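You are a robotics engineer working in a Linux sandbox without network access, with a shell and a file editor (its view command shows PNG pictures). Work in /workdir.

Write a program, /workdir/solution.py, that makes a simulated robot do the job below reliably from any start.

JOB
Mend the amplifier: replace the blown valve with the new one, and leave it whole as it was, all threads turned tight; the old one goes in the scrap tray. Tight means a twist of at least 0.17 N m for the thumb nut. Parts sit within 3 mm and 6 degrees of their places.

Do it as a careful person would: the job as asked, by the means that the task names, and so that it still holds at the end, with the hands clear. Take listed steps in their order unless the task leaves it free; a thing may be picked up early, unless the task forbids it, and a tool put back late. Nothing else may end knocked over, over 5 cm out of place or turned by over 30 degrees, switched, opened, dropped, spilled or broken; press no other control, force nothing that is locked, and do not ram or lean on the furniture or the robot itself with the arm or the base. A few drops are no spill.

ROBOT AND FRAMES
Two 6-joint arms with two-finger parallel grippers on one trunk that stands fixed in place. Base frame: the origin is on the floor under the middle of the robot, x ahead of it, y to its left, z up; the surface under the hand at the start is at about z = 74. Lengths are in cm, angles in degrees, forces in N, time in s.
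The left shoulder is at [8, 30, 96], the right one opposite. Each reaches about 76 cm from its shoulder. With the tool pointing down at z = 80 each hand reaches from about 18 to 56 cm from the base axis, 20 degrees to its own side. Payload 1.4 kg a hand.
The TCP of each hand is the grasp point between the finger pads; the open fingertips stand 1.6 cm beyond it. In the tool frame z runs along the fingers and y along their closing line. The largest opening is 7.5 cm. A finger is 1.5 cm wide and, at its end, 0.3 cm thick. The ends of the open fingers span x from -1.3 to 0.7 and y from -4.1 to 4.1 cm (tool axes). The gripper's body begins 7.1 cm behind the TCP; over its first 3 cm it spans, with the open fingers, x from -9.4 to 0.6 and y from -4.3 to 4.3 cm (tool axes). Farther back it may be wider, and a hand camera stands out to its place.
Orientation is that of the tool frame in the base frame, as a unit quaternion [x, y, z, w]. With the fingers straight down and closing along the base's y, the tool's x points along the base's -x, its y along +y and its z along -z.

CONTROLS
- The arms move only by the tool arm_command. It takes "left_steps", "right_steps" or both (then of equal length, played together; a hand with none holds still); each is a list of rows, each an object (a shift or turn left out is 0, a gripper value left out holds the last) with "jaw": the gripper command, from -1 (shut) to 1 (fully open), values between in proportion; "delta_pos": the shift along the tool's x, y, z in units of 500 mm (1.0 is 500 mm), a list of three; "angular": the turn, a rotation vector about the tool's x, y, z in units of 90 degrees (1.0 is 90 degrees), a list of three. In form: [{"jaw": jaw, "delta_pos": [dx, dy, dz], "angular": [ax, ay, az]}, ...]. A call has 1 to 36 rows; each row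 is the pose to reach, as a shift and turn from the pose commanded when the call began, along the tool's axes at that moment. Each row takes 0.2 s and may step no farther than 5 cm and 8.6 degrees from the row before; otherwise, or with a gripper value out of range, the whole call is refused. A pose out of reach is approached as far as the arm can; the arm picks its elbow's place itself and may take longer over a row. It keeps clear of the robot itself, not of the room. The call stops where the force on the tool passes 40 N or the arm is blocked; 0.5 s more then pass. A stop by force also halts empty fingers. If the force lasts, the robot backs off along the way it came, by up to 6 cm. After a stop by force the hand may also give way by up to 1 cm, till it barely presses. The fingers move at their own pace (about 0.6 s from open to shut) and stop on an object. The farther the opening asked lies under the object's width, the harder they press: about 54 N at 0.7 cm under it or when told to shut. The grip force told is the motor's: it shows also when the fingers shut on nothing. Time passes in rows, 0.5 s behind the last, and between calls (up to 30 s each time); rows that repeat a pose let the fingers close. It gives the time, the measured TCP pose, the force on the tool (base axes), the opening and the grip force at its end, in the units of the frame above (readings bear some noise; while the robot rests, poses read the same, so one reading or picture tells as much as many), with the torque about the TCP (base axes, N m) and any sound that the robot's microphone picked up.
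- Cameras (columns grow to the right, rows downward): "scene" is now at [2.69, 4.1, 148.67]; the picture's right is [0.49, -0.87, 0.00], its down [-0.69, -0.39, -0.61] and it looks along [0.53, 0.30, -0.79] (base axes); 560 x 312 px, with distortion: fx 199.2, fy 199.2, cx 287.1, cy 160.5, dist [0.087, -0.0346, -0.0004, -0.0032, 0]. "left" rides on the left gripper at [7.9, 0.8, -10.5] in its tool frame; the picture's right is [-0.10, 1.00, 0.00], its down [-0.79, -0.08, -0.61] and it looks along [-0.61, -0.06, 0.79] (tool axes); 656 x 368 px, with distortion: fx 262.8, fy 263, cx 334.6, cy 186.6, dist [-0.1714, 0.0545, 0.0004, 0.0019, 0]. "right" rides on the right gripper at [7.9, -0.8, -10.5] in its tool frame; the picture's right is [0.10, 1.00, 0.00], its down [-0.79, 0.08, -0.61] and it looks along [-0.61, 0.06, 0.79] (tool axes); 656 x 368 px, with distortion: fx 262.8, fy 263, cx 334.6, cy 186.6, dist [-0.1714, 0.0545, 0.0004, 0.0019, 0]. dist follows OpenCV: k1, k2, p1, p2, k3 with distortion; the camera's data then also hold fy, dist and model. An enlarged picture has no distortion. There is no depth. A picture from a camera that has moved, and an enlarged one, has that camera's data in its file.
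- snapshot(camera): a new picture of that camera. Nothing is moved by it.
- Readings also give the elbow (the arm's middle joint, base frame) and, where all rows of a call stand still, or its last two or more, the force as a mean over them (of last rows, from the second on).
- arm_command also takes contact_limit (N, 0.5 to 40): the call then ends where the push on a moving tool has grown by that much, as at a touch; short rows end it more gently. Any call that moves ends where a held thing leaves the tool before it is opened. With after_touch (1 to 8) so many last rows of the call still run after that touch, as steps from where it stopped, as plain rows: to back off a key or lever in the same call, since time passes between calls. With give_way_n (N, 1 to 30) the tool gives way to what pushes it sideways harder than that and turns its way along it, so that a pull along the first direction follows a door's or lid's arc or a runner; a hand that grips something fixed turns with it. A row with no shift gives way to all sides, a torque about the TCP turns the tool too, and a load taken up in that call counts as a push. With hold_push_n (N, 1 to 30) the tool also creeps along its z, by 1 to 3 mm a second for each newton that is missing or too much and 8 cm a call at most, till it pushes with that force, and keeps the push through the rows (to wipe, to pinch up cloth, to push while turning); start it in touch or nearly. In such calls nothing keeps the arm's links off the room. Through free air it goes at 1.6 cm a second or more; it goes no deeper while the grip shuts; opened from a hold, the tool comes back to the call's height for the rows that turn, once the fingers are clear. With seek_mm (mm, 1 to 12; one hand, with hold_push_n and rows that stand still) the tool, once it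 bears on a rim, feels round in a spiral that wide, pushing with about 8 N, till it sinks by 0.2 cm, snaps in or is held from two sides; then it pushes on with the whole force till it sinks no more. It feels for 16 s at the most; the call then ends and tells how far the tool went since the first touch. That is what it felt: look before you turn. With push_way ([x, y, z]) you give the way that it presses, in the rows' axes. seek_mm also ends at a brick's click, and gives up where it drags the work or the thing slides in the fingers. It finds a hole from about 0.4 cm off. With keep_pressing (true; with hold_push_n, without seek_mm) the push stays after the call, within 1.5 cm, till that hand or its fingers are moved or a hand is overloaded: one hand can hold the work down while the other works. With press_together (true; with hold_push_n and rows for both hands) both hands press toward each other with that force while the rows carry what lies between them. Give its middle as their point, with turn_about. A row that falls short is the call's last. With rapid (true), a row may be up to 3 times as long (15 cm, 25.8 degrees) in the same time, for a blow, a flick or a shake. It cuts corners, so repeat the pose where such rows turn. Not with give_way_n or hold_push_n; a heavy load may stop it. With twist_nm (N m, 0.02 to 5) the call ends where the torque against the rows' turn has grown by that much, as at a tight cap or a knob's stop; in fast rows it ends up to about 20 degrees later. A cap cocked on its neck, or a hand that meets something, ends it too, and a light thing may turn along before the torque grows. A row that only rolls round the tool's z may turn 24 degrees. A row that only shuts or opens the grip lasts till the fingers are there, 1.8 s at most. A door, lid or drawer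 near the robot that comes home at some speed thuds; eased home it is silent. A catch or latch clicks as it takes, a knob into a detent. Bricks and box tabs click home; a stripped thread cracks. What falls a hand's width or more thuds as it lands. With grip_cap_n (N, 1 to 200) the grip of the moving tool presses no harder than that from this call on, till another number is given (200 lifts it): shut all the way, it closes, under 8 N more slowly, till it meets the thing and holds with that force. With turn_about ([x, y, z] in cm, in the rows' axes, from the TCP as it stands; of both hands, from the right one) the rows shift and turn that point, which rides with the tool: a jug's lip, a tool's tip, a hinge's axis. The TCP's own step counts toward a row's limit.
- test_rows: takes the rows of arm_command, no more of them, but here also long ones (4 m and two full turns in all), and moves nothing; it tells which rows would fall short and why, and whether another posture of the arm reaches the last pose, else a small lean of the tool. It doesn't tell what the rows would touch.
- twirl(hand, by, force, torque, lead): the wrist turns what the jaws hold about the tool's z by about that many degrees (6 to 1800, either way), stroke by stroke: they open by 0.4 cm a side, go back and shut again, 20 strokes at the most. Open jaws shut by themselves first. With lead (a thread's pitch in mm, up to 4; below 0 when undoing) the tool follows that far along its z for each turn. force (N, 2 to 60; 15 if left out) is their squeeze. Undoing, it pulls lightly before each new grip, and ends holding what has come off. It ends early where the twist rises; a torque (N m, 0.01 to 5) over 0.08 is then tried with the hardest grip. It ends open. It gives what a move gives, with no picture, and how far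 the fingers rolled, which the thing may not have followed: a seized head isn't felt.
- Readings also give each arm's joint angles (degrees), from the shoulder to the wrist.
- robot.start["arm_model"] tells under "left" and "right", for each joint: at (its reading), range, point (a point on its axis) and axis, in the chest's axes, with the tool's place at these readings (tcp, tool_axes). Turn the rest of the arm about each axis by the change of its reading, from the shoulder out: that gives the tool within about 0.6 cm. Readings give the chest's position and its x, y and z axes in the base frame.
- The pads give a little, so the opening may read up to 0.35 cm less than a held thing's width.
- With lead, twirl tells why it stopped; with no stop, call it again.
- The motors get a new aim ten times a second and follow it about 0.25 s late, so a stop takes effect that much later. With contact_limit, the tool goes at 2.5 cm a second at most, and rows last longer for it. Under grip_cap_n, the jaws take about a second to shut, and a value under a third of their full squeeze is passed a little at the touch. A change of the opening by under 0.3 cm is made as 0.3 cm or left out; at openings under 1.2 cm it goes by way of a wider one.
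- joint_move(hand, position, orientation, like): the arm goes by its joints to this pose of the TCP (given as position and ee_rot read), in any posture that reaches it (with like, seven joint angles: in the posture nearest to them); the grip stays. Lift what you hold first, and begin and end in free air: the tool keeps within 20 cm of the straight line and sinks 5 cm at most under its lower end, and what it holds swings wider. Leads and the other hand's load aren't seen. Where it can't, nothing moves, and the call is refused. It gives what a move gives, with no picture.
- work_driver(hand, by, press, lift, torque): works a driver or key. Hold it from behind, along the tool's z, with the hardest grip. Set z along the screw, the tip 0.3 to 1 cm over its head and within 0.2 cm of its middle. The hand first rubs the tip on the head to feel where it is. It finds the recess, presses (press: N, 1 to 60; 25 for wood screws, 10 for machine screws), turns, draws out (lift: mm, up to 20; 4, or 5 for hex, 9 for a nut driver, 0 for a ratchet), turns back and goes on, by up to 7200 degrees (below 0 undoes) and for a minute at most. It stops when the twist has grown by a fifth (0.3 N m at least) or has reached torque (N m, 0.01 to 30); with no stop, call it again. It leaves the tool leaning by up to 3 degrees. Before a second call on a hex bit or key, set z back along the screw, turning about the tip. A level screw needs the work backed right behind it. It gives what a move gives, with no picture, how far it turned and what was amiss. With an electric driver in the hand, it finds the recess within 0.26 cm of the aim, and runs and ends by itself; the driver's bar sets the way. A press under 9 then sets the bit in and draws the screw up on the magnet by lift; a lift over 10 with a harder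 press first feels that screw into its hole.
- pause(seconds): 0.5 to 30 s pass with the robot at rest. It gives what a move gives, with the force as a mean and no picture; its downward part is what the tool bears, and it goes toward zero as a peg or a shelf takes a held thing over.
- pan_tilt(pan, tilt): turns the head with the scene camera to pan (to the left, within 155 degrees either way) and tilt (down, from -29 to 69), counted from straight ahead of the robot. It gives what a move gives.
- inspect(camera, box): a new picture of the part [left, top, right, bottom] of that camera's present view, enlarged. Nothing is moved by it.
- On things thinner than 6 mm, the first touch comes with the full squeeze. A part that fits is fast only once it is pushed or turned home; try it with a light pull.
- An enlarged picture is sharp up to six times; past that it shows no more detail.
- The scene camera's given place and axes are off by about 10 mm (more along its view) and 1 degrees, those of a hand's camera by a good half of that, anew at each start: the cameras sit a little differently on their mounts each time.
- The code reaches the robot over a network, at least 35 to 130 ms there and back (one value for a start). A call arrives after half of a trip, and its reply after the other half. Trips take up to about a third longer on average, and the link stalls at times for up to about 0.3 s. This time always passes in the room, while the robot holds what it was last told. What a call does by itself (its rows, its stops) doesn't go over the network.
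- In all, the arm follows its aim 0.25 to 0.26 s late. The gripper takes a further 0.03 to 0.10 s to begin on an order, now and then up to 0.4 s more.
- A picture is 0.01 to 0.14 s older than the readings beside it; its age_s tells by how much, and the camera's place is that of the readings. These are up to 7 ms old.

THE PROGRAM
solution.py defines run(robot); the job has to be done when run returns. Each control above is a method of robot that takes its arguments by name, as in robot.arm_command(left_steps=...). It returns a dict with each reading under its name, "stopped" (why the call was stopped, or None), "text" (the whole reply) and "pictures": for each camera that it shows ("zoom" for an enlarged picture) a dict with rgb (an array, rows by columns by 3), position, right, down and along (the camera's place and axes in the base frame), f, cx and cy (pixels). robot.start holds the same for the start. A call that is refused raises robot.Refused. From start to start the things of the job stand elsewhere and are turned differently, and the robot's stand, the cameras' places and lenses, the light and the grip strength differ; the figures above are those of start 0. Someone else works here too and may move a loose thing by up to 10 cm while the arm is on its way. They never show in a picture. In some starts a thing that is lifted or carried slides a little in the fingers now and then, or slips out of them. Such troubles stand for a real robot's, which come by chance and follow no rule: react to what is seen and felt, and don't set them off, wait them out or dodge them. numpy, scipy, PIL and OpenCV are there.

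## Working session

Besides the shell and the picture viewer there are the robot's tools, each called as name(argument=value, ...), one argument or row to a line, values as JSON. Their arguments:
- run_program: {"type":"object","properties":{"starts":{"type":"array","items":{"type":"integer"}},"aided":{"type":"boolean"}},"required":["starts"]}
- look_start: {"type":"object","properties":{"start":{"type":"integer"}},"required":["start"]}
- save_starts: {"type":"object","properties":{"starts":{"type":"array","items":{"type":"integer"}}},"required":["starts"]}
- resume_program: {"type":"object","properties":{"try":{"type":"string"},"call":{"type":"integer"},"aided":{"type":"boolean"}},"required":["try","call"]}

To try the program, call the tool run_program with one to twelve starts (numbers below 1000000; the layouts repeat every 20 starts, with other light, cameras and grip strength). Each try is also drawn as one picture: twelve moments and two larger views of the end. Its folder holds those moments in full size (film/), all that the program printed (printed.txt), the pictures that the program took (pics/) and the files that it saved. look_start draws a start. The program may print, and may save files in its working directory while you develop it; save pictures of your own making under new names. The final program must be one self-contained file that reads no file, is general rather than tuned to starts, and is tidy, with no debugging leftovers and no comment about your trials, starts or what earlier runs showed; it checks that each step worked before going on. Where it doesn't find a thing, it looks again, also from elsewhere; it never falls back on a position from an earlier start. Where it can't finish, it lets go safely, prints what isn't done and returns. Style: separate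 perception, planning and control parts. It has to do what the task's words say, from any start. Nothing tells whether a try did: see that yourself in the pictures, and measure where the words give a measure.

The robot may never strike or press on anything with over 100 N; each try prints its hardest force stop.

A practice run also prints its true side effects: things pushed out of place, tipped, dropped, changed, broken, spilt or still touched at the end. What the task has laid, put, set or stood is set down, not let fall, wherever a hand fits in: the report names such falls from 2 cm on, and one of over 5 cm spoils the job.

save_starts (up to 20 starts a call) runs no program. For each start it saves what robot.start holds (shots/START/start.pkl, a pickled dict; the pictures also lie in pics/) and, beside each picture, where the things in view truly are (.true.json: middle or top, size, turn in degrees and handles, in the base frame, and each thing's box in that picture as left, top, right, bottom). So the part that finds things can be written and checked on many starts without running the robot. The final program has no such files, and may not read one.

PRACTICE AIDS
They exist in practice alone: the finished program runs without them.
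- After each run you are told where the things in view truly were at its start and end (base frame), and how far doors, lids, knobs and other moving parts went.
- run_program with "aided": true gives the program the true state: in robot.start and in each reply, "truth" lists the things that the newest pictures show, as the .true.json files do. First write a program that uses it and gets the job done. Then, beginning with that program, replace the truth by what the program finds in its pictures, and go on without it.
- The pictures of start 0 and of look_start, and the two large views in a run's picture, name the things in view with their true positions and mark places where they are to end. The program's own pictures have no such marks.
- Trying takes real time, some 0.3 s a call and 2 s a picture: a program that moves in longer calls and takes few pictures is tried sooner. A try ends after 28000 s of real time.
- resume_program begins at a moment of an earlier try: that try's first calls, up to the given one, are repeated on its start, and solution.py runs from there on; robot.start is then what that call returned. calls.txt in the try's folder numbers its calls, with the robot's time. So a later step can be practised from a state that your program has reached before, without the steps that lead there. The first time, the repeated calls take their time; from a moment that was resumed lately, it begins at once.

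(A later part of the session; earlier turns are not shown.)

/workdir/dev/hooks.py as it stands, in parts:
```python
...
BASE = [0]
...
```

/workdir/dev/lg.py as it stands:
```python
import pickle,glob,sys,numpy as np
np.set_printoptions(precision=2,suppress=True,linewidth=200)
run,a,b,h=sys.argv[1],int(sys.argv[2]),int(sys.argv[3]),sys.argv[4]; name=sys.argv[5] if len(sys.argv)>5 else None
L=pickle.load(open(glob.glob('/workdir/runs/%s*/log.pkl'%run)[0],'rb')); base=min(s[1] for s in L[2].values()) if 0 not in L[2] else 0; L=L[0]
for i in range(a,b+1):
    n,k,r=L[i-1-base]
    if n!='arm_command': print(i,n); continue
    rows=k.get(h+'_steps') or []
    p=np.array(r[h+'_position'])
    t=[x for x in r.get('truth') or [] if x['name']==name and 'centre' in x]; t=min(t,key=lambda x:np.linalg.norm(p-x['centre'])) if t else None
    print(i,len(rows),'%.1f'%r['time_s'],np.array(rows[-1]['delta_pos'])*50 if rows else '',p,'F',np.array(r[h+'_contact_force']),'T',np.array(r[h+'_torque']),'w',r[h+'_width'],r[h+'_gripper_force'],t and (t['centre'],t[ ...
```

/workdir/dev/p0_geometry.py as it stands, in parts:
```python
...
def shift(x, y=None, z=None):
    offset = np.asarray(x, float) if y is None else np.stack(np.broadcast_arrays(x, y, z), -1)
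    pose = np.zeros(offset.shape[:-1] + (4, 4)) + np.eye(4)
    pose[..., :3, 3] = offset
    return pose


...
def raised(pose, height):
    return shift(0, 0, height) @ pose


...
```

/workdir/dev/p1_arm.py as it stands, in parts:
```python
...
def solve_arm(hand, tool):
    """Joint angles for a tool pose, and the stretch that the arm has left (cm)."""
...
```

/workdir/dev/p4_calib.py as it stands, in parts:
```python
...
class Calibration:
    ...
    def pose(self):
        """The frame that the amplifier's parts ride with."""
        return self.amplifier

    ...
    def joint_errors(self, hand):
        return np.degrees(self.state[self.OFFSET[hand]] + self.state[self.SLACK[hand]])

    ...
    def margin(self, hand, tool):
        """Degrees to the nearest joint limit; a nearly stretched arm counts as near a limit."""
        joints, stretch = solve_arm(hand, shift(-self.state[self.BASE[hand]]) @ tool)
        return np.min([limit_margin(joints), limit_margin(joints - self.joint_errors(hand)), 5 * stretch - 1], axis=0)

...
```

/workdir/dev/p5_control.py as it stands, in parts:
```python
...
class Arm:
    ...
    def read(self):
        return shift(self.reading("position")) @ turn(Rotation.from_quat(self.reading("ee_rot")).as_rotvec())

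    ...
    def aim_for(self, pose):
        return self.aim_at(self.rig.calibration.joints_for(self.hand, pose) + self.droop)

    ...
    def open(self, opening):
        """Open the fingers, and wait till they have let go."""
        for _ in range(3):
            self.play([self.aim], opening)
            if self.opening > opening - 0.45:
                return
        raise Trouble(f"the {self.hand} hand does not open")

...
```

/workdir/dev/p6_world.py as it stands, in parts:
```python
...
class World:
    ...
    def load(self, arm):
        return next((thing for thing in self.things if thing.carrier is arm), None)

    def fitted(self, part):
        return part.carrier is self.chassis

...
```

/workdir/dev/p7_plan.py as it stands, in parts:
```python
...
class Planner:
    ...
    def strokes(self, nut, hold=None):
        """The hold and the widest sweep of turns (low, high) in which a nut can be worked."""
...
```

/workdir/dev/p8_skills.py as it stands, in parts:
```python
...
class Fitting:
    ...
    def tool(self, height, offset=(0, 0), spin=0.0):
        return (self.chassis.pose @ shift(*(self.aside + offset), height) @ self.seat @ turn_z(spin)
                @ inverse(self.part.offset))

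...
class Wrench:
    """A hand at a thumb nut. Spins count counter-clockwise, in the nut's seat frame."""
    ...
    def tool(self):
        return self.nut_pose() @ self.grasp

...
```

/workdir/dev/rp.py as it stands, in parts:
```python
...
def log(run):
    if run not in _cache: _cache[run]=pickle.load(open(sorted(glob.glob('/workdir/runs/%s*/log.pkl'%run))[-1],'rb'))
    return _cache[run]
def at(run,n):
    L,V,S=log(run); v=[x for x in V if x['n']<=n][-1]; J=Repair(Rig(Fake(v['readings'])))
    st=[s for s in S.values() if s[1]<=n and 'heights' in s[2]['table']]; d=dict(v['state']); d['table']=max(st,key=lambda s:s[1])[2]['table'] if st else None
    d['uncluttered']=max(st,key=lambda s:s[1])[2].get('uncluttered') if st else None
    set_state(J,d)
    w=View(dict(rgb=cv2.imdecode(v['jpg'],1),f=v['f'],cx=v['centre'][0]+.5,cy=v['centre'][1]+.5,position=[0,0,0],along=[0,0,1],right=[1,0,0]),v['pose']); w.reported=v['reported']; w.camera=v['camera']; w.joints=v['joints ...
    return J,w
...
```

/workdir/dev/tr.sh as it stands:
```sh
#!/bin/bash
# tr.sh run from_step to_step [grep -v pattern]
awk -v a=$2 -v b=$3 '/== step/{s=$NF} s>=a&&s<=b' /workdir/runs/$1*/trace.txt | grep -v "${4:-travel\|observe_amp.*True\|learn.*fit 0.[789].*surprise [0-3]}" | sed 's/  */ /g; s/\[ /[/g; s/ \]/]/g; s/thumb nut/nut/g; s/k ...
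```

```bash
cd /workdir/dev; python3 lg.py 033_start55 106 117 right "thumb nut"; W=170 ./tr.sh 033_start55 1 3 | tail -50
```

```text
106 8 165.9 [-0.38 -0.75  0.06] [ 53.69 -17.24  92.54] F [-11.   -1.5   0.1] T [-0.07  0.06 -0.1 ] w 2.4 27.9 ([53.8, -17.1, 91.1], -122.0, 0)  
107 1 166.9 [0. 0. 0.] [ 53.71 -17.23  92.55] F [-2.1 -0.5 -0.2] T [ 0.06 -0.03  0.  ] w 3.7 0.1 ([53.8, -17.1, 91.1], -122.0, 0)  
108 6 168.7 [-0.79 -0.34  0.21] [ 54.16 -16.61  92.7 ] F [-14.2  -5.5  -5. ] T [ 0.11 -0.13  0.06] w 3.7 0.0 ([53.8, -17.1, 91.1], -122.0, 0)  
109 8 171.5 [-0.38 -0.75  0.06] [ 53.7  -17.28  92.46] F [1.2 1.5 0. ] T [ 0.   -0.14 -0.09] w 2.33 25.9 ([53.8, -17.1, 91.2], 12.0, 0)  
110 1 172.6 [0. 0. 0.] [ 53.83 -17.25  92.68] F [-5.  -0.8 -1.5] T [ 0.   -0.02  0.  ] w 3.62 0.1 ([53.8, -17.1, 91.2], 12.0, 0)  
111 6 174.4 [-0.78 -0.3   0.2 ] [ 54.34 -16.84  92.79] F [7.4 1.5 1.9] T [-0.08  0.06  0.05] w 3.62 0.0 ([53.8, -17.1, 91.2], 12.0, 0)  
112 1 175.4 [ 0.24 -0.01  0.1 ] [ 54.24 -16.63  92.54] F [15.   4.5  3.4] T [-0.03  0.14 -0.03] w 3.62 0.1 ([53.8, -17.1, 91.2], 12.0, 0)  
113 8 178.9 [-0.58 -0.71 -0.61] [ 53.68 -17.21  92.48] F [-2.4 -0.7 -0.3] T [-0.09 -0.01 -0.01] w 2.33 27.4 ([53.8, -17.1, 91.2], 150.0, 0)  
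114 4 180.2 [-0.63 -0.62 -1.21] [ 54.39 -16.62  92.45] F [-14.4  -2.2  -0.5] T [-0.06 -0.01 -0.09] w 2.33 26.8 ([54.4, -16.5, 91.2], 148.0, 0) stopped in row 4 (right hand): the force on the tool passed its limit at 40 N (the readings are from after the stop); the commanded pose is now the measured one 
115 1 181.0 [ 0.  0. -0.] [ 54.44 -16.61  92.49] F [-1.7 -0.2 -0.7] T [-0.08  0.16 -0.14] w 2.33 27.0 ([54.4, -16.5, 91.2], 148.0, 0)  
116 1 182.0 [0. 0. 0.] [ 54.36 -16.63  92.52] F [-3.6  0.7 -1.8] T [ 0.05 -0.11 -0.08] w 3.62 0.0 ([54.4, -16.5, 91.2], 148.0, 0)  
117 0 183.0  [ 54.37 -16.63  92.52] F [-2.9 -0.5 -1.7] T [ 0.08 -0.08 -0.05] w 3.62 0.0 ([54.4, -16.5, 91.2], 148.0, 0)  
 222 355.4 !! TROUBLE found no way to put the cage aside
 222 355.4 recover(cage)
 222 355.4 back_off()
 229 363.5 fit_seated(view229, cage) -> fit 0.90/393 
 229 363.5 survey((amplifier), ())
 233 365.1 observe_amplifier(view233) -> fit 0.94/502 
 236 366.8 take_off(cage)
 236 366.8 transfer(new, ., (nut,nut,cage,bar)) -> r36 cost 20.0 
 236 366.8 allot_spots() -> None cpu 1.5
 236 366.8 bring(cage, .)
 236 366.8 !! TROUBLE found no way to put the cage aside
 236 366.8 recover(cage)
 236 366.8 back_off()
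 238 371.0 survey((amplifier), ())
 242 372.1 observe_amplifier(view242) -> fit 0.93/494 
 245 373.8 take_off(cage)
 245 373.8 transfer(new, ., (nut,nut,cage,bar)) -> r36 cost 20.0 
 245 373.8 allot_spots() -> None 
 245 373.8 bring(cage, .)
 245 373.8 !! TROUBLE found no way to put the cage aside
 245 373.8 recover(cage)
 245 373.8 back_off()
 247 377.8 survey((amplifier), ())
 251 378.9 observe_amplifier(view251) -> fit 0.93/493 
 254 380.7 take_off(cage)
 254 380.7 transfer(new, ., (nut,nut,cage,bar)) -> r36 cost 20.0 
 254 380.7 allot_spots() -> None 
 254 380.7 bring(cage, .)
 254 380.7 !! TROUBLE found no way to put the cage aside
 254 380.7 recover(cage)
 254 380.7 back_off()
 257 385.7 survey((amplifier), ())
 261 386.8 observe_amplifier(view261) -> fit 0.93/496 
 264 388.5 take_off(cage)
 264 388.5 transfer(new, ., (nut,nut,cage,bar)) -> r36 cost 20.0 
 264 388.5 allot_spots() -> None 
 264 388.5 bring(cage, .)
 264 388.5 !! TROUBLE found no way to put the cage aside
 264 388.5 recover(cage)
 264 388.5 back_off()
 266 392.2 survey((amplifier), ())
 270 393.4 observe_amplifier(view270) -> fit 0.93/495 
 273 395.0 take_off(cage)
 273 395.0 transfer(new, ., (nut,nut,cage,bar)) -> r36 cost 20.0 
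 273 395.0 allot_spots() -> None 
 273 395.0 bring(cage, .)
 273 395.0 !! TROUBLE found no way to put the cage aside
 273 395.0 give_up()
 273 395.0 back_off()
 275 399.1 back_off()
```

```bash
cd /workdir/dev; cat hooks.py | head -150; cat rp.py; cat lg.py
```

```text
# ---- development hooks ----
import base64, pickle, sys, time, traceback, zlib
np.set_printoptions(precision=2, suppress=True, linewidth=190)
LOG, VIEWS, DEPTH, JOB = [], [], [0], []
TRACE = []
def note(*a):
    t = JOB[0].rig.readings.get('time_s', 0)
    TRACE.append('%4d %6.1f ' % (len(LOG) + BASE[0], t) + '  ' * DEPTH[0] + ' '.join(map(str, a)))
    with open('trace.txt', 'a') as f: f.write(TRACE[-1] + '\n')
BASE = [0]
_call = Rig.call
def _logged(self, name, **k):
    r = _call(self, name, **k)
    LOG.append((name, k, {a: b for a, b in r.items() if a != 'pictures'}))
    if r.get('stopped'): note('!! stopped:', r['stopped'])
    if 'out of reach' in r.get('text', ''): note('!! OUT OF REACH', [l for l in r['text'].split('\n') if 'out of reach' in l][0][50:200])
    if r.get('heard'): note('heard', r['heard'])
    return r
Rig.call = _logged
_pic = Rig.picture
def _logpic(self, camera, *a, **k):
    v = _pic(self, camera, *a, **k); v.n = len(LOG) + BASE[0]
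    W = JOB[0].world
    VIEWS.append(dict(n=v.n, jpg=cv2.imencode('.png', v.rgb.astype(np.uint8))[1], f=v.f, centre=v.centre, pose=v.pose.copy(), reported=v.reported, camera=camera, joints=v.joints,
        tools={h: a.pose for h, a in self.arms.items()}, openings={h: a.opening for h, a in self.arms.items()}, amp=self.calibration.amplifier, mount=dict(self.calibration.mount),
        truth=LOG[-1][2].get('truth'), state=get_state(JOB[0], False), readings={a: b for a, b in self.readings.items() if a not in ('pictures', 'truth', 'text', 'arm_model')}))
    return v
Rig.picture = _logpic
def tw(T):
    t = to_twist(T); return np.r_[t[:3], np.degrees(t[3:])]
def truth_of(name):
    for _, _, r in LOG[:-3:-1]:
        found = [t for t in r.get('truth') or [] if t['name'] == name and 'centre' in t]
        if found: return found
    return []
MID = {'thumb nut': 0.65, 'guard cage': 6.3, 'keeper bar': 0.4, 'valve shield': 4.4, 'blown valve': 4.0, 'new valve': 4.0, 'scrap tray': 1.5, 'valve stand': 0.9}
def versus(thing):
    if thing is None or thing.name not in MID or thing.offset is None or (thing.carrier is not None and not JOB[0].world.chassis.known): return ''
    mine = apply(thing.pose, (0, 0, MID[thing.name])); ts = truth_of(thing.name)
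    if not ts: return '%s at %s' % (thing.name, mine)
    t = min(ts, key=lambda t: np.linalg.norm(mine - t['centre']))
    return '%s at %s err %s tilt %.1f/%s' % (thing.name, mine, mine - t['centre'], angle_between(thing.pose[:3, 2], UP), t.get('tilt'))
def brief(x):
    if isinstance(x, Thing): return x.name
    if isinstance(x, Arm): return x.hand
    if isinstance(x, Hold): return '%s%d' % (x.hand[0], x.grasp)
    if isinstance(x, Transfer): return '>'.join(map(brief, x.holds)) + ' cost %.1f' % x.cost
    if isinstance(x, Rescue): return '%s cost %.0f open %.1f pinch %s tilt %.0f' % (x.hand, x.cost, x.opening, apply(x.grasp, PINCH), angle_between(x.tool[:3, 2], -UP))
    if isinstance(x, Fit): return 'fit %.2f/%.0f' % (x.support, x.amount)
    if isinstance(x, View): return 'view%d' % x.n
    if isinstance(x, np.ndarray) and x.shape == (4, 4): return '@%s' % np.round(x[:3, 3], 1)
    if isinstance(x, (tuple, list)): return '(' + ','.join(map(brief, x[:4])) + ')'
    if isinstance(x, (float, np.floating)): return '%.2f' % x
    if isinstance(x, (int, str, bool, np.integer, np.bool_, type(None), np.ndarray)): return str(x)
    return '.'
def traced(cls, name, enter=True, check=False):
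    if not hasattr(cls, name): return
    f = getattr(cls, name)
    def g(self, *a, **k):
        head = name + '(' + ', '.join(map(brief, a)) + ')'; t0 = time.process_time()
        if enter: note(head)
        DEPTH[0] += 1
        try: r = f(self, *a, **k)
        finally: DEPTH[0] -= 1
        thing = next((x for x in a if isinstance(x, Thing)), None); cpu = time.process_time() - t0
        if not enter or check: note('  ->' if enter else head + ' ->', brief(r) if r is not None or not check else '', versus(thing) if check else '', 'cpu %.1f' % cpu if cpu > 1.5 and not enter else '')
        return r
    setattr(cls, name, g)
for n in 'wake prepare take_off stand_up scrap fit_part fit_nut finish recover back_off give_up calibrate survey unscrew bring hand_over press_home check_seated screw_down'.split(): traced(Repair, n)
for n in 'grasp lift set_down mate rescue'.split(): traced(Repair, n, True, True)
for n in 'sight sight_load release find_in find_near look_closely seems_moved'.split(): traced(Repair, n, False, True)
for n in 'travel'.split(): traced(Repair, n, False)
_learn = Calibration.learn
def _learned(self, view, fit):
    note('learn', view.camera, brief(fit), 'surprise %.1f' % self.surprise(view, fit)[2]); _learn(self, view, fit)
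Calibration.learn = _learned
for n in 'observe_amplifier relearn_arm fit_fingers fit_resting fit_gripped fit_seated tray_is_filled'.split(): traced(World, n, False)
for n in 'transfer strokes pressing allot_spots rescue'.split(): traced(Planner, n, False)
for n in 'is_tight comes_off'.split(): traced(Wrench, n, False)
traced(HoleSearch, 'missed', False)
def _fitting(name):
    f = getattr(Fitting, name)
    def g(self, *a):
        f(self, *a); note(name, brief(a), '->', np.r_[self.place()[0], self.place()[1]], 'F', self.arm.reading('contact_force'), [(t['centre'], t['tilt']) for t in truth_of(self.part.name) if np.linalg.norm(self.part.middle() - t['centre']) < 4])
    setattr(Fitting, name, g)
for n in ('wiggle', 'lower'): _fitting(n)
_close = Arm.close
def _closed(self, force):
    _close(self, force); note('close', force, 'width %.2f grip %.1f' % (self.opening, self.reading('gripper_force')))
Arm.close = _closed
_push = Arm.push
def _pushed(self, pose, point, force):
    _push(self, pose, point, force); note('push', force, 'moved', tw(inverse(pose) @ self.pose)[3:], self.pose[:3, 3] - pose[:3, 3], 'F', self.reading('contact_force'))
Arm.push = _pushed
_stroke = Wrench.stroke
def _stroked(self, *a, **k):
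    e = apply(self.arm.pose, PINCH) - apply(self.tool(), PINCH)
    r = _stroke(self, *a, **k); note('stroke', brief(a), 'off', e, 'w %.2f tz %.2f' % (self.arm.opening, self.arm.reading('torque')[2]), [(t['centre'][2], t['yaw'], t['tilt']) for t in truth_of('thumb nut') if np.linalg.norm(self.nut.middle() - t['centre']) < 3], 'h %.2f' % self.height); return r
Wrench.stroke = _stroked
_bias = Repair.learn_bias
def _biased(self, arm, part):
    _bias(self, arm, part); note('bias', tw(part.bias), versus(part))
Repair.learn_bias = _biased
_init = Trouble.__init__
def _troubled(self, *a):
    _init(self, *a); note('!! TROUBLE', *a)
Trouble.__init__ = _troubled
def everything(W): return [W.chassis, *W.covers, W.old_valve, W.new_valve, W.tray, W.stand]
def get_state(J, table=True):
    W, g = J.world, J.rig; T = everything(W)
    def who(c): return c.hand if isinstance(c, Arm) else 'chassis' if c is W.chassis else None if c is None else 'cal'
    import copy
    return dict(cal=copy.deepcopy(g.calibration.__dict__), aims={h: (a.aim, a.droop) for h, a in g.arms.items()},
        things=[({k: v for k, v in t.__dict__.items() if k in ('known', 'offset', 'grasp', 'bias')}, who(t.carrier), t in W.things) for t in T],
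        cage=int(W.cage.handling is CAGE_HANDLINGS[1]), uncluttered=W.uncluttered.copy() if table else None, spots={T.index(t): p for t, p in J.planner.spots.items()}, holds={T.index(t): (h.hand, int(h.grasp)) for t, h in J.holds.items()},
        table={k: getattr(W.table, k).astype(np.uint8) for k in ('bare', 'beyond', 'tops', 'bound', 'heights', 'inland') if hasattr(W.table, k)} if table else None,
        lenses={k: {a: (b if a != 'rgb' else b.shape) for a, b in v.items()} for k, v in g.lenses.items()})
def set_state(J, d):
    W, g = J.world, J.rig; T = everything(W); g.calibration.__dict__.update(d['cal'])
    for h, a in g.arms.items(): a.aim, a.droop = d['aims'][h]
    for t, (v, c, present) in zip(T, d['things']):
        t.__dict__.update(v); t.carrier = {'chassis': W.chassis, 'cal': g.calibration, None: None, **g.arms}[c]
    W.things = [t for t, x in zip(T, d['things']) if x[2]]
    J.planner.spots = {T[i]: p for i, p in d['spots'].items()}; J.holds = {T[i]: Hold(*h) for i, h in d['holds'].items()}
    g.lenses = {k: {a: (b if a != 'rgb' else np.zeros(b, np.uint8)) for a, b in v.items()} for k, v in d['lenses'].items()}
    W.cage.handling = CAGE_HANDLINGS[d.get('cage', 0)]
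    if d.get('uncluttered') is not None: W.uncluttered = d['uncluttered']
    if d['table']:
        for k, v in d['table'].items(): setattr(W.table, k, v.astype(bool if k in ('bare', 'beyond') else float))
        if 'heights' in d['table']:
            empty = W.table.heights[..., None] <= np.arange(W.table.distances.shape[2])
            if not empty.all(): W.table.distances = ndimage.distance_transform_edt(empty, (0.5, 0.5, 1))
RESUME, LAST, PATIENCE = None, 99, 99
class Enough(Exception): pass
def run(robot):
    if RESUME: robot.start.setdefault('pictures', {})
    J = Repair(Rig(robot)); JOB.append(J); first = 0; STATES = {}
    if RESUME:
        first, BASE[0], d = pickle.loads(zlib.decompress(base64.b64decode(RESUME))); set_state(J, d)
    def wrapped(i, step):
        def f(thing):
            if i not in STATES: STATES[i] = (i, len(LOG) + BASE[0], get_state(J)); note('== step', i)
            if sum('TROUBLE' in l for l in TRACE) > PATIENCE: raise Enough()
            step(thing)
        return f
    def numbered(steps=J.steps()):
        i = -1
        for s in steps:
"""replay helper: J=at(run,n) -> Repair object in the state of picture n (table from step states); view(n)"""
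import sys,pickle,glob,os,time
sys.path.insert(0,'/workdir/dev'); import mk
exec(mk.source()); exec(open('/workdir/dev/dbg.py').read())
_h=open('/workdir/dev/hooks.py').read(); exec('def everything'+_h.split('def everything')[1].split('RESUME, LAST')[0])
class Fake:
    class Refused(Exception): pass
    def __init__(s,r): s.start=dict(r,pictures={})
_cache={}
def log(run):
    if run not in _cache: _cache[run]=pickle.load(open(sorted(glob.glob('/workdir/runs/%s*/log.pkl'%run))[-1],'rb'))
    return _cache[run]
def at(run,n):
    L,V,S=log(run); v=[x for x in V if x['n']<=n][-1]; J=Repair(Rig(Fake(v['readings'])))
    st=[s for s in S.values() if s[1]<=n and 'heights' in s[2]['table']]; d=dict(v['state']); d['table']=max(st,key=lambda s:s[1])[2]['table'] if st else None
    d['uncluttered']=max(st,key=lambda s:s[1])[2].get('uncluttered') if st else None
    set_state(J,d)
    w=View(dict(rgb=cv2.imdecode(v['jpg'],1),f=v['f'],cx=v['centre'][0]+.5,cy=v['centre'][1]+.5,position=[0,0,0],along=[0,0,1],right=[1,0,0]),v['pose']); w.reported=v['reported']; w.camera=v['camera']; w.joints=v['joints']; w.n=v['n']; w.truth=v['truth']
    return J,w
def shown(J,w,things=None,**k):
    W=J.world; things=W.present() if things is None else things
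    return overlay(w,[(t.pose,t.solids) for t in things],W.own_bodies(w)+[(t.pose,t.solids) for t in W.present() if t not in things],text=str(w.n),**k)
import pickle,glob,sys,numpy as np
np.set_printoptions(precision=2,suppress=True,linewidth=200)
run,a,b,h=sys.argv[1],int(sys.argv[2]),int(sys.argv[3]),sys.argv[4]; name=sys.argv[5] if len(sys.argv)>5 else None
L=pickle.load(open(glob.glob('/workdir/runs/%s*/log.pkl'%run)[0],'rb')); base=min(s[1] for s in L[2].values()) if 0 not in L[2] else 0; L=L[0]
for i in range(a,b+1):
    n,k,r=L[i-1-base]
    if n!='arm_command': print(i,n); continue
    rows=k.get(h+'_steps') or []
    p=np.array(r[h+'_position'])
    t=[x for x in r.get('truth') or [] if x['name']==name and 'centre' in x]; t=min(t,key=lambda x:np.linalg.norm(p-x['centre'])) if t else None
    print(i,len(rows),'%.1f'%r['time_s'],np.array(rows[-1]['delta_pos'])*50 if rows else '',p,'F',np.array(r[h+'_contact_force']),'T',np.array(r[h+'_torque']),'w',r[h+'_width'],r[h+'_gripper_force'],t and (t['centre'],t['yaw'],t.get('tilt')),r['stopped'] or '',r.get('heard') or '')
```

```bash
cd /workdir/dev; for r in 032_start43 032_start44 032_start49 032_start54 033_start50 033_start52 033_start53 033_start55 033_start56 033_start59; do echo $r; grep -n "comes_off" ../runs/$r/trace.txt | cut -c1-120; done
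```

```text
032_start43
72:  89  155.9     comes_off() -> True  
112: 154  266.3     comes_off() -> True  
032_start44
87: 141  201.0     comes_off() -> False  
89: 148  209.7     comes_off() -> True  
127: 201  304.8     comes_off() -> True  
032_start49
72:  89  154.6     comes_off() -> True  
115: 160  276.5     comes_off() -> False  
117: 167  288.5     comes_off() -> True  
032_start54
72:  84  147.4     comes_off() -> False  
74:  90  158.9     comes_off() -> True  
114: 156  272.9     comes_off() -> True  
033_start50
74:  98  156.7     comes_off() -> True  
112: 156  257.2     comes_off() -> False  
115: 163  268.5     comes_off() -> True  
033_start52
72:  87  143.7     comes_off() -> True  
112: 153  254.0     comes_off() -> False  
114: 159  264.1     comes_off() -> True  
033_start53
72:  88  151.7     comes_off() -> True  
109: 143  246.6     comes_off() -> False  
111: 150  258.8     comes_off() -> True  
033_start55
98: 139  219.6     comes_off() -> False  
101: 147  229.8     comes_off() -> True  
141: 213  342.9     comes_off() -> True  
033_start56
70:  88  156.2     comes_off() -> True  
108: 146  260.6     comes_off() -> True  
033_start59
72:  93  157.8     comes_off() -> True  
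116: 172  282.6     comes_off() -> True  
```

```bash
cd /workdir/dev; python3 lg.py 032_start44 139 141 right "thumb nut"; python3 lg.py 032_start49 158 160 left "thumb nut"; python3 lg.py 032_start54 82 84 left "thumb nut"; python3 lg.py 033_start50 154 156 right "thumb nut"; python3 lg.py 033_start52 151 153 left "thumb nut"; python3 lg.py 033_start53 141 143 left "thumb nut"; python3 lg.py 033_start55 137 139 right "thumb nut"; python3 fr.py 033_start55 right 112 116; sed -n 60,100p ../runs/033_start55/trace.txt | cut -c1-170; python3 - <<'E'
import pickle
L=pickle.load(open('/workdir/runs/033_start55/log.pkl','rb'))[0]
print(L[113][2]['text']); print(L[113][1])
E
```

```text
139 6 198.3 [-0.92 -0.31 -0.22] [53.69 -9.01 91.79] F [-11.5  -1.6  -3. ] T [-0.15 -0.04 -0.17] w 2.33 26.5 ([53.4, -8.2, 91.2], 145.0, 0)  
140 4 199.7 [-0.72  0.01 -1.09] [53.72 -8.99 91.92] F [-2.7  0.  -5.1] T [-0.03  0.01 -0.03] w 2.33 26.9 ([53.4, -8.2, 91.2], 145.0, 0)  
141 4 201.0 [ 0.99 -0.03  1.5 ] [53.69 -8.96 91.82] F [7.2 3.3 3.3] T [-0.13 -0.05 -0.01] w 2.33 25.9 ([53.4, -8.2, 91.2], 145.0, 0)  
158 9 273.6 [-0.78 -0.19 -0.56] [45.49  1.82 92.8 ] F [ 1.4 -0.7 -2.3] T [-0.15 -0.12 -0.09] w 2.33 26.3 ([45.9, 2.7, 91.2], -143.0, 0)  
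159 4 275.0 [-0.34 -0.01 -1.25] [45.46  1.83 92.89] F [-2.7  1.7 -5. ] T [-0.13 -0.08 -0.02] w 2.33 26.8 ([45.9, 2.7, 91.2], -143.0, 0)  
160 4 276.5 [0.47 0.02 1.73] [45.5   1.78 92.88] F [ 9.3 -7.6  2.4] T [ 0.09  0.14 -0.04] w 2.33 26.3 ([45.9, 2.7, 91.2], -143.0, 0)  
82 12 144.5 [-0.49  0.24 -0.76] [47.82 14.55 92.8 ] F [11.3 -3.1 -0.3] T [ 0.02 -0.02 -0.09] w 2.31 30.9 ([47.8, 15.4, 91.2], 165.0, 0)  
83 4 146.0 [-0.16 -0.09 -1.29] [47.67 14.63 92.81] F [-3.5  2.  -8.9] T [-0.21 -0.25 -0.06] w 2.31 31.1 ([47.8, 15.4, 91.2], 165.0, 0)  
84 4 147.4 [0.22 0.09 1.78] [47.85 14.56 92.71] F [ 9.3 -3.   5. ] T [0.12 0.19 0.  ] w 2.31 31.1 ([47.8, 15.4, 91.2], 165.0, 0)  
154 11 254.6 [-0.77 -0.49 -0.65] [ 39.02 -29.41  92.18] F [ 4.3  2.6 -0.2] T [-0.09  0.04 -0.09] w 2.4 26.1 ([39.5, -29.0, 91.2], -165.0, 0)  
155 4 255.9 [-0.22  0.   -1.28] [ 39.   -29.43  92.45] F [ -6.5   0.  -13.9] T [-0.03 -0.18 -0.04] w 2.4 25.6 ([39.5, -29.0, 91.2], -165.0, 0)  
156 4 257.2 [ 0.3  -0.01  1.77] [ 39.15 -29.4   92.34] F [3.9 1.2 1.1] T [0.14 0.06 0.07] w 2.4 27.0 ([39.5, -29.0, 91.2], -165.0, 0)  
151 10 251.3 [-0.8   0.38 -0.69] [46.53  7.11 92.55] F [-4.   2.3 -4.3] T [-0.16 -0.25  0.  ] w 2.32 32.2 ([46.4, 7.5, 91.2], -158.0, 0)  
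152 4 252.7 [-0.34 -0.02 -1.23] [46.49  7.19 92.64] F [-5.1  3.4 -9.6] T [-0.14 -0.01 -0.04] w 2.32 32.3 ([46.4, 7.5, 91.2], -158.0, 0)  
153 4 254.0 [ 0.33 -0.01  1.78] [46.58  7.18 92.56] F [ 5.6 -2.4  2.1] T [0.07 0.26 0.  ] w 2.32 32.5 ([46.4, 7.5, 91.2], -157.0, 0)  
141 12 243.9 [-0.71  0.03 -0.68] [45.04 18.68 92.02] F [-10.7   2.8  -2.9] T [-0.01 -0.17 -0.09] w 2.34 29.7 ([45.2, 18.8, 91.2], -157.0, 0)  
142 4 245.2 [-0.22  0.06 -1.28] [45.04 18.67 92.1 ] F [-5.8  1.8 -6.5] T [-0.08  0.02 -0.05] w 2.34 29.7 ([45.2, 18.8, 91.2], -157.0, 0)  
143 4 246.6 [ 0.31 -0.09  1.77] [45.14 18.67 92.01] F [ 7.  -2.1  1.9] T [0.06 0.04 0.02] w 2.31 29.6 ([45.2, 18.8, 91.2], -157.0, 0)  
137 5 216.8 [-0.15 -0.58 -0.56] [ 54.36 -16.56  92.72] F [ 4.4  0.9 -0.9] T [ 0.06 -0.25 -0.15] w 2.35 54.3 ([54.4, -16.5, 91.2], -154.0, 0)  
138 4 218.2 [-0.45 -0.05 -1.22] [ 54.4  -16.58  92.8 ] F [-6.  -1.3 -5.6] T [ 0.06 -0.38 -0.02] w 2.35 54.9 ([54.4, -16.5, 91.2], -153.0, 0)  
139 4 219.6 [0.65 0.06 1.68] [ 54.36 -16.58  92.69] F [5.4 2.4 2.6] T [-0.09  0.17 -0.01] w 2.35 54.1 ([54.4, -16.5, 91.2], -153.0, 0)  
112 1 dAim [ 0.27  0.56 -0.69  0.6  -0.15 -0.01] dq [ 0.3   1.28 -1.87  1.34 -0.1  -0.18] res [ 0.31 -0.16  0.51 -0.06 -0.27  0.19] F [15.   4.5  3.4]
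113 8 dAim [  -0.83    0.79   -3.19    2.17   27.75 -134.43] dq [  -0.45    0.82   -1.49    1.12   27.23 -134.  ] res [-0.07 -0.19 -1.19  1.    0.25 -0.24] F [-2.4 -0.7 -0.3]
114 4 dAim [ 0.25  2.73 -3.48 -0.37  0.1   3.51] dq [ 0.18  2.54 -4.67  0.62  0.35  3.27] res [0. 0. 0. 0. 0. 0.] F [-14.4  -2.2  -0.5]
115 1 dAim [ 0.   -0.01  0.02 -0.01 -0.   -0.  ] dq [-0.02  0.12 -0.32  0.09  0.04 -0.  ] res [ 0.02 -0.13  0.33 -0.1  -0.04  0.  ] F [-1.7 -0.2 -0.7]
116 1 dAim [0. 0. 0. 0. 0. 0.] dq [ 0.01  0.17 -0.43  0.59  0.08 -0.77] res [ 0.01 -0.3   0.76 -0.69 -0.12  0.77] F [-3.6  0.7 -1.8]
  57   83.5     observe_amplifier(view57) -> fit 0.86/826  
  58   86.7     stroke (220,200) off [0.1  0.11 0.08] w 2.38 tz -0.06 [(90.7, 65.0, 0)] h 0.06
  62   93.4     stroke (220,30) off [ 0.09 -0.05  0.16] w 2.35 tz -0.10 [(90.7, -162.0, 0)] h 0.09
  65   99.0     stroke (220,30) off [-0.06 -0.02  0.06] w 2.30 tz -0.10 [(90.8, -27.0, 0)] h 0.13
  69  105.7     stroke (220,30) off [ 0.08 -0.05  0.13] w 2.38 tz -0.06 [(90.8, 109.0, 0)] h 0.17
  73  112.5     stroke (220,30) off [-0.1   0.08 -0.04] w 2.40 tz 0.05 [(90.9, -116.0, 0)] h 0.21
  76  115.3     observe_amplifier(view76) -> fit 0.86/809  
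  77  119.7     stroke (220,30) off [ 0.09  0.14 -0.04] w 2.35 tz 0.01 [(90.9, 16.0, 0)] h 0.24
  81  126.2     stroke (220,30) off [-0.01  0.    0.2 ] w 2.30 tz -0.15 [(90.9, 152.0, 0)] h 0.28
  85  132.6     stroke (220,30) off [ 0.    0.03 -0.04] w 2.38 tz -0.09 [(91.0, -73.0, 0)] h 0.32
  89  139.1     stroke (220,30) off [-0.    0.07  0.14] w 2.40 tz -0.12 [(91.0, 61.0, 0)] h 0.36
  92  144.8     stroke (220,30) off [0.02 0.06 0.07] w 2.33 tz -0.08 [(91.0, -168.0, 0)] h 0.39
  96  148.4     observe_amplifier(view96) -> fit 0.86/804  
  97  151.9     stroke (220,30) off [ 0.06 -0.01  0.06] w 2.35 tz -0.12 [(91.1, -31.0, 0)] h 0.43
 102  159.3     stroke (220,30) off [-0.13  0.02  0.19] w 2.40 tz -0.12 [(91.1, 104.0, 0)] h 0.47
 106  165.9     stroke (220,30) off [-0.05 -0.02 -0.18] w 2.40 tz -0.10 [(91.1, -122.0, 0)] h 0.51
 109  171.5     stroke (220,30) off [-0.06  0.04  0.12] w 2.33 tz -0.09 [(91.2, 12.0, 0)] h 0.54
 113  178.9     stroke (220,30) off [ 0.01  0.02 -0.06] w 2.33 tz -0.01 [(91.2, 150.0, 0)] h 0.58
 114  180.2       !! stopped: stopped in row 4 (right hand): the force on the tool passed its limit at 40 N (the readings are from after the stop); the commanded pose is 
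 114  180.2       !! TROUBLE the right arm was stopped (stopped in row 4 (right hand): the force on the tool passed its limit at 40 N (the readings are from after the sto
 114  180.2 recover(thumb nut)
 114  180.2   back_off()
 119  189.7     travel(right, @[ 23.2 -54.6 102. ]) -> None  
 119  189.7   survey((amplifier), ())
 123  190.8     observe_amplifier(view123) -> None  
 124  190.8         fit_resting(view124, amplifier, @[ 49.1 -21.3  74. ], 0.80, 8) -> fit 0.95/584  
 124  190.8         observe_amplifier(view124) -> fit 0.95/490  
 124  190.8       find_near(scene, amplifier, @[ 49.1 -21.3  74. ]) ->   
 124  190.8     find_in(view122, amplifier) ->   cpu 10.0
 127  203.1 take_off(thumb nut)
 127  203.1   unscrew(thumb nut)
 127  203.1     strokes(thumb nut, None) -> (r2,460,575)  
 127  203.1     grasp(thumb nut, r2, @[ 54.2 -16.7  90.6])
 128  207.2       travel(right, @[ 53.8 -16.8  96.9], 4.75) -> None  
 129  207.2       observe_amplifier(view129) -> fit 0.97/312  
 136  215.2       close 30 width 2.38 grip 26.0
 136  215.2       -> True thumb nut at [ 54.19 -16.72  91.18] err [-0.21 -0.22 -0.02] tilt 0.0/0 
 137  216.8     stroke (575,200) off [-0.06  0.13  0.02] w 2.35 tz -0.15 [(91.2, -154.0, 0)] h 0.60
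 139  219.6     comes_off() -> False  
 143  223.1     observe_amplifier(view143) -> fit 0.82/628  
 144  225.9     stroke (575,200) off [ 0.   -0.05  0.02] w 2.28 tz -0.11 [(91.9, -37.0, 1)] h 0.60
time_s: 180.2
left_position: [24.35, 54.68, 102.13]
left_ee_rot: [-0.482, 0.857, 0.072, 0.17]
left_contact_force: [0.2, -0.9, -0.5]
left_torque: [0.01, -0.02, -0.05]
left_width: 7.49
left_gripper_force: 0.0
left_joint angles: [-54.4, -1.7, 0.0, 97.0, 63.5, 89.2, 4.4]
left_elbow: [6.72, 31.01, 122.4]
right_position: [54.39, -16.62, 92.45]
right_ee_rot: [-0.607, 0.783, 0.075, 0.115]
right_contact_force: [-14.4, -2.2, -0.5]
right_torque: [-0.06, -0.01, -0.09]
right_width: 2.33
right_gripper_force: 26.8
right_joint angles: [15.4, 57.6, 0.0, 30.4, 82.9, 77.1, -59.1]
right_elbow: [29.39, -23.5, 110.12]
right joints allow a turn about the tool's z of: [10.0, -50.0]
chest position: [0.01, 0.01, 95.99]
chest axes: [[1.0, 0.0, -0.0001], [0.0, 1.0, 0.0], [0.0001, 0.0, 1.0]]
head pan, tilt: [0.1, 56.9]
stops so far: 1, the hardest at 40 N
stopped in row 4 (right hand): the force on the tool passed its limit at 40 N (the readings are from after the stop); the commanded pose is now the measured one
{'right_steps': [{'delta_pos': [-0.004214513569110352, -0.0041522160543013345, -0.008041111792486504], 'angular': [0.005038310425154805, -0.0026066124974701097, -0.0012946842027653132]}, {'delta_pos': [-0.008429027138220847, -0.008304432108602953, -0.016082223584973007], 'angular': [0.010076620850309618, -0.005213224994940242, -0.002589368405530628]}, {'delta_pos': [-0.012643540707331126, -0.012456648162904286, -0.02412333537745951], 'angular': [0.015114931275464425, -0.007819837492410341, -0.003884052608295945]}, {'delta_pos': [-0.012643540707331126, -0.012456648162904286, -0.02412333537745951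], 'angular': [0.015114931275464425, -0.007819837492410341, -0.003884052608295945]}]}
```

```bash
cd /workdir/dev; cat p1_arm.py p4_calib.py; python3 - <<'E'
import pickle
L=pickle.load(open('/workdir/runs/033_start55/log.pkl','rb'))[0]
for i in (110,111,112):
    print([l for l in L[i][2]['text'].split('\n') if 'right' in l or 'reach' in l])
E
```

```text
# =============================================================================
# Arm kinematics. Joints: base yaw, shoulder, elbow, wrist pitch, wrist yaw, roll.
# =============================================================================

HANDS = ("left", "right")
SIDE = {"left": 1, "right": -1}
UPPER_ARM, FOREARM, WRIST_LINK, HAND_LENGTH, CRANK = 26.4, (6.0, 24.5), 7.4, 16.63, 4.4
JOINT_RANGE = np.array([[-148, 173], [-88, 118], [2, 175], [-88, 88], [-88, 88], [-118, 118]], float)


def arm_base(hand):
    return np.array([6.0, 30.0 * SIDE[hand], 96.0])


def arm_frames(hand, joints):
    """The frames behind the six joints, then the tool's."""
    yaw, shoulder, elbow, pitch, swing, roll = np.moveaxis(joints, -1, 0)
    links = (shift(arm_base(hand)) @ turn_z(yaw),
             shift(2, 0, 0) @ turn_y(shoulder),
             shift(0, 0, UPPER_ARM) @ turn_y(elbow),
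             shift(-FOREARM[0], 0, FOREARM[1]) @ turn_y(pitch),
             shift(0, 0, WRIST_LINK) @ turn_x(-swing),
             turn_z(roll),
             shift(CRANK, 0, HAND_LENGTH))
    return list(itertools.accumulate(links, np.matmul))


def joint_twists(hand, joints):
    """Base-frame twist of the hand per radian of each joint, as columns."""
    axes = ((2, 1), (1, 1), (1, 1), (1, 1), (0, -1), (2, 1))
    return np.column_stack([sign * adjoint(f)[:, 3 + axis]
                            for f, (axis, sign) in zip(arm_frames(hand, joints), axes)])


def solve_arm(hand, tool):
    """Joint angles for a tool pose, and the stretch that the arm has left (cm)."""
    wrist = apply(tool, (-CRANK, 0, -HAND_LENGTH)) - arm_base(hand)
    yaw = bearing(wrist)
    local = turn_z(-yaw) @ tool
    pitch = wrap(np.degrees(np.arctan2(local[..., 0, 2], local[..., 2, 2])) - 120) + 120
    swing = np.degrees(np.arcsin(np.clip(local[..., 1, 2], -1, 1)))
    roll = bearing((turn_x(swing) @ turn_y(-pitch) @ local)[..., :3, 0])
    out = np.hypot(wrist[..., 0], wrist[..., 1]) - 2 - WRIST_LINK * np.sin(np.radians(pitch))
    up = wrist[..., 2] - WRIST_LINK * np.cos(np.radians(pitch))
    a, b, span = UPPER_ARM, np.hypot(*FOREARM), np.hypot(out, up)
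    bend = np.arccos(np.clip((span ** 2 - a * a - b * b) / (2 * a * b), -1, 1))
    shoulder = np.degrees(np.arctan2(out, up) - np.arctan2(b * np.sin(bend), a + b * np.cos(bend)))
    elbow = np.degrees(bend + np.arctan2(*FOREARM))
    return np.stack([yaw, shoulder, elbow, pitch - shoulder - elbow, swing, roll], -1), a + b - span


def limit_margin(joints):
    return np.minimum(joints - JOINT_RANGE[:, 0], JOINT_RANGE[:, 1] - joints).min(-1)


def tool_pose(point, heading, tilt=0.0, lean=0.0):
    """The tool at `point`: fingers down, then tilted toward `heading` and leaned about it."""
    return shift(point) @ turn_z(heading) @ turn_x(lean) @ turn_y(180 - np.asarray(tilt))


# =============================================================================
# Perception: what the readings get wrong, learned from pictures of the amplifier
# =============================================================================

class Calibration:
    """A Kalman filter over the arms' and the head camera's errors and the amplifier's place.

    Each arm has fixed joint offsets, joint slack that changes as it moves, and a small
    shift of its base. The hand cameras' mounts are measured against the fingers.
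    """

    OFFSET = {"left": slice(0, 6), "right": slice(15, 21)}
    SLACK = {"left": slice(6, 12), "right": slice(21, 27)}
    BASE = {"left": slice(12, 15), "right": slice(27, 30)}
    HEAD, AMPLIFIER, SIZE = slice(30, 36), slice(36, 40), 40
    SLACK_SIGMA = np.radians([0.12, 0.15, 0.15, 0.25, 0.25, 0.25])

    def __init__(self):
        self.state, self.covariance = np.zeros(self.SIZE), np.zeros((self.SIZE, self.SIZE))
        self.loosen(self.HEAD, np.r_[0.6, 0.6, 1.2, np.radians([0.7] * 3)])
        for hand in HANDS:
            self.loosen(self.SLACK[hand], self.SLACK_SIGMA)
            self.loosen_arm(hand)
        self.mount = dict(CAMERA_MOUNT)
        self.amplifier = None

    @property
    def pose(self):
        """The frame that the amplifier's parts ride with."""
        return self.amplifier

    def place_amplifier(self, pose, distance=2.0, angle=4.0):
        self.amplifier = level(pose, TABLE)
        self.covariance[self.AMPLIFIER, :] = self.covariance[:, self.AMPLIFIER] = 0
        self.loosen_amplifier(distance, angle, 0.15)

    def loosen(self, part, sigma):
        self.covariance[part, part] += np.diag(np.square(sigma))

    def loosen_amplifier(self, distance, angle, height=0.0):
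        self.loosen(self.AMPLIFIER, [distance, distance, height, np.radians(angle)])

    def loosen_arm(self, hand):
        self.loosen(self.OFFSET[hand], np.radians([1.0, 1.3, 1.3, 2.2, 2.2, 2.2]))
        self.loosen(self.BASE[hand], [0.35] * 3)

    def arm_moved(self, hand, travel):
        """The slack is forgotten as the joints turn by `travel` degrees."""
        slack, kept = self.SLACK[hand], np.exp(-0.1 - np.abs(travel) / 15)
        self.state[slack] *= kept
        self.covariance[slack, :] *= kept[:, None]
        self.covariance[:, slack] *= kept
        self.loosen(slack, np.sqrt(1 - kept ** 2) * self.SLACK_SIGMA)

    def joint_errors(self, hand):
        return np.degrees(self.state[self.OFFSET[hand]] + self.state[self.SLACK[hand]])

    def true_tool(self, hand, read, joints):
        true = arm_frames(hand, joints + self.joint_errors(hand))[-1]
        return shift(self.state[self.BASE[hand]]) @ true @ inverse(arm_frames(hand, joints)[-1]) @ read

    def joints_for(self, hand, tool):
        """What the joints read when the tool truly stands at this pose."""
        return solve_arm(hand, shift(-self.state[self.BASE[hand]]) @ tool)[0] - self.joint_errors(hand)

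    def margin(self, hand, tool):
        """Degrees to the nearest joint limit; a nearly stretched arm counts as near a limit."""
        joints, stretch = solve_arm(hand, shift(-self.state[self.BASE[hand]]) @ tool)
        return np.min([limit_margin(joints), limit_margin(joints - self.joint_errors(hand)), 5 * stretch - 1], axis=0)

    def true_camera(self, camera, reported, joints):
        if camera == "scene":
            return reported @ from_twist(self.state[self.HEAD])
        return self.true_tool(camera, reported @ inverse(CAMERA_MOUNT[camera]), joints) @ self.mount[camera]

    def camera_jacobian(self, view):
        jacobian = np.zeros((6, self.SIZE))
        if view.camera == "scene":
            jacobian[:, self.HEAD] = adjoint(view.pose)
        else:
            twists = joint_twists(view.camera, view.joints + self.joint_errors(view.camera))
            jacobian[:, self.OFFSET[view.camera]] = jacobian[:, self.SLACK[view.camera]] = twists
            jacobian[:3, self.BASE[view.camera]] = np.eye(3)
        return jacobian

    def amplifier_jacobian(self, view):
        """How the amplifier seems to move, for this view, with each error."""
        jacobian = -self.camera_jacobian(view)
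        jacobian[:, self.AMPLIFIER] = adjoint(self.amplifier)[:, [0, 1, 2, 5]]
        return jacobian

    def camera_doubt(self, view):
        jacobian = self.camera_jacobian(view)
        return jacobian @ self.covariance @ jacobian.T + spread(view.pose, 0.02, 0.1)

    def amplifier_doubt(self, view):
        jacobian = self.amplifier_jacobian(view)
        return jacobian @ self.covariance @ jacobian.T + spread(view.pose, 0.02, 0.1)

    def surprise(self, view, fit):
        """The amplifier's seen displacement, its noise, and their ratio."""
        seen = adjoint(self.amplifier) @ to_twist(inverse(self.amplifier) @ fit.pose)
        noise = fit.covariance + spread(fit.pose @ shift(0, 0, 10), 0.015, 0.1)
        return seen, noise, np.sqrt(seen @ np.linalg.solve(self.amplifier_doubt(view) + noise, seen))

    def learn(self, view, fit):
        seen, noise, _ = self.surprise(view, fit)
        jacobian = self.amplifier_jacobian(view)
        gain = self.covariance @ jacobian.T @ np.linalg.inv(jacobian @ self.covariance @ jacobian.T + noise)
        self.state += gain @ seen
        keep = np.eye(self.SIZE) - gain @ jacobian
        self.covariance = keep @ self.covariance @ keep.T + gain @ noise @ gain.T
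        *moved, turned = self.state[self.AMPLIFIER]
        self.amplifier = self.amplifier @ shift(moved) @ turn_z(np.degrees(turned))
        self.state[self.AMPLIFIER] = 0
['right_position: [54.34, -16.84, 92.79]', 'right_ee_rot: [0.476, 0.867, -0.039, 0.142]', 'right_contact_force: [7.4, 1.5, 1.9]', 'right_torque: [-0.08, 0.06, 0.05]', 'right_width: 3.62', 'right_gripper_force: 0.0', 'right_joint angles: [15.4, 53.0, 0.0, 38.5, 79.7, 104.5, 71.8]', 'right_elbow: [28.18, -23.93, 111.91]', "right joints allow a turn about the tool's z of: [40.0, -10.0]"]
['right_position: [54.24, -16.63, 92.54]', 'right_ee_rot: [0.472, 0.87, -0.044, 0.138]', 'right_contact_force: [15.0, 4.5, 3.4]', 'right_torque: [-0.03, 0.14, -0.03]', 'right_width: 3.62', 'right_gripper_force: 0.1', 'right_joint angles: [15.7, 54.1, 0.0, 36.9, 80.9, 104.7, 71.6]', 'right_elbow: [28.51, -23.69, 111.52]', "right joints allow a turn about the tool's z of: [40.0, -10.0]"]
['right_position: [53.68, -17.21, 92.48]', 'right_ee_rot: [-0.627, 0.768, 0.074, 0.104]', 'right_contact_force: [-2.4, -0.7, -0.3]', 'right_torque: [-0.09, -0.01, -0.01]', 'right_width: 2.33', 'right_gripper_force: 27.4', 'right_joint angles: [15.2, 55.3, 0.0, 34.6, 82.5, 77.5, -62.4]', 'right_elbow: [28.9, -23.8, 110.99]', "right joints allow a turn about the tool's z of: [10.0, -50.0]"]
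```

```bash
cd /workdir/dev; cat > t.py <<'E'
exec(open('/workdir/dev/rp.py').read())
np.set_printoptions(precision=2,suppress=True,linewidth=200)
J,w=at('033_start55',96); W=J.world; C=J.calibration
print('errs',C.joint_errors('right'))
nut=[n for n in W.nuts if W.fitted(n)]
for n in nut:
    print(n.pose[:3,3], J.planner.strokes(n))
n=nut[0]; hold,lo,hi=J.planner.strokes(n)
wr=Wrench(J.arms['right'],W.chassis,n,hold.grasp,85,220); wr.height=.58
for spin in (85,150,220):
  wr.spin=spin
  for r in (0,.7,1,2,4.5):
    t=raised(wr.tool(),r); print(spin,r,solve_arm('right',shift(-C.state[C.BASE['right']])@t), C.margin('right',t), J.arms['right'].aim_for(t)[:3,3])
E
OMP_NUM_THREADS=1 python3 t.py; grep -n "strokes" ../runs/033_start55/trace.txt
```

```text
errs [-0.44  0.27 -0.28  2.63  0.74 -4.11]
[ 53.47 -17.33  90.38] (Hold(hand='right', grasp=2), np.int64(85), np.int64(220))
[ 43.34 -26.4   89.98] (Hold(hand='right', grasp=0), np.int64(40), np.int64(250))
85 0 (array([ 16.98,  50.3 ,  44.14,  78.5 , -18.76,  68.96]), np.float64(1.8030042872286316)) 8.015021436143158 [ 54.1  -16.55  92.61]
85 0.7 (array([ 16.98,  50.86,  41.5 ,  80.58, -18.76,  68.96]), np.float64(1.5046777491479943)) 6.523388745739972 [ 54.1  -16.55  93.31]
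85 1 (array([ 16.98,  51.16,  40.27,  81.52, -18.76,  68.96]), np.float64(1.374380545107094)) 5.87190272553547 [ 54.1  -16.56  93.61]
85 2 (array([ 16.98,  52.45,  35.55,  84.95, -18.76,  68.96]), np.float64(0.9296522181862059)) 3.046279942757053 [ 54.1  -16.56  94.61]
85 4.5 (array([ 16.98,  60.62,  13.76,  98.56, -18.76,  68.96]), np.float64(-0.24987108796418056)) -10.560698329650947 [ 57.41 -15.52  97.69]
150 0 (array([14.94, 40.41, 62.32, 57.3 , -1.06,  2.9 ]), np.float64(4.564415026238592)) 21.82207513119296 [ 53.64 -16.87  92.69]
150 0.7 (array([14.94, 40.47, 60.62, 58.93, -1.06,  2.9 ]), np.float64(4.254445562577253)) 20.272227812886264 [ 53.64 -16.87  93.39]
150 1 (array([14.94, 40.52, 59.86, 59.65, -1.06,  2.9 ]), np.float64(4.119063019850927)) 19.595315099254634 [ 53.64 -16.87  93.69]
150 2 (array([14.94, 40.77, 57.16, 62.1 , -1.06,  2.9 ]), np.float64(3.656995328144234)) 17.28497664072117 [ 53.64 -16.87  94.69]
150 4.5 (array([14.94, 42.13, 49.08, 68.81, -1.06,  2.9 ]), np.float64(2.4318279913054894)) 11.159139956527447 [ 53.64 -16.87  97.19]
220 0 (array([ 12.67,  50.  ,  44.7 ,  77.93,  18.64, -67.97]), np.float64(1.8688165552226508)) 8.344082776113254 [ 53.75 -17.47  92.55]
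220 0.7 (array([ 12.67,  50.54,  42.1 ,  79.99,  18.64, -67.97]), np.float64(1.5701694279005594)) 6.850847139502797 [ 53.75 -17.47  93.25]
220 1 (array([ 12.67,  50.82,  40.89,  80.91,  18.64, -67.97]), np.float64(1.43973281445178)) 6.1986640722589 [ 53.75 -17.47  93.55]
220 2 (array([ 12.67,  52.05,  36.3 ,  84.28,  18.64, -67.97]), np.float64(0.9945316402591686)) 3.7152503762233096 [ 53.75 -17.47  94.55]
220 4.5 (array([ 12.67,  60.59,  13.76,  98.28,  18.64, -67.97]), np.float64(-0.18622148631954616)) -10.277829332272248 [ 57.08 -16.7   97.55]
44:  41   59.4     strokes(thumb nut) -> (r1,85,220)  
45:  41   59.4     strokes(thumb nut) -> (r0,40,250)  
50:  41   59.4     strokes(thumb nut, None) -> (r1,85,220)  
91: 127  203.1     strokes(thumb nut, None) -> (r2,460,575)  
103: 147  229.8     strokes(thumb nut) -> (r0,45,255)  
119: 156  246.9     strokes(thumb nut, None) -> (r0,45,255)  
```

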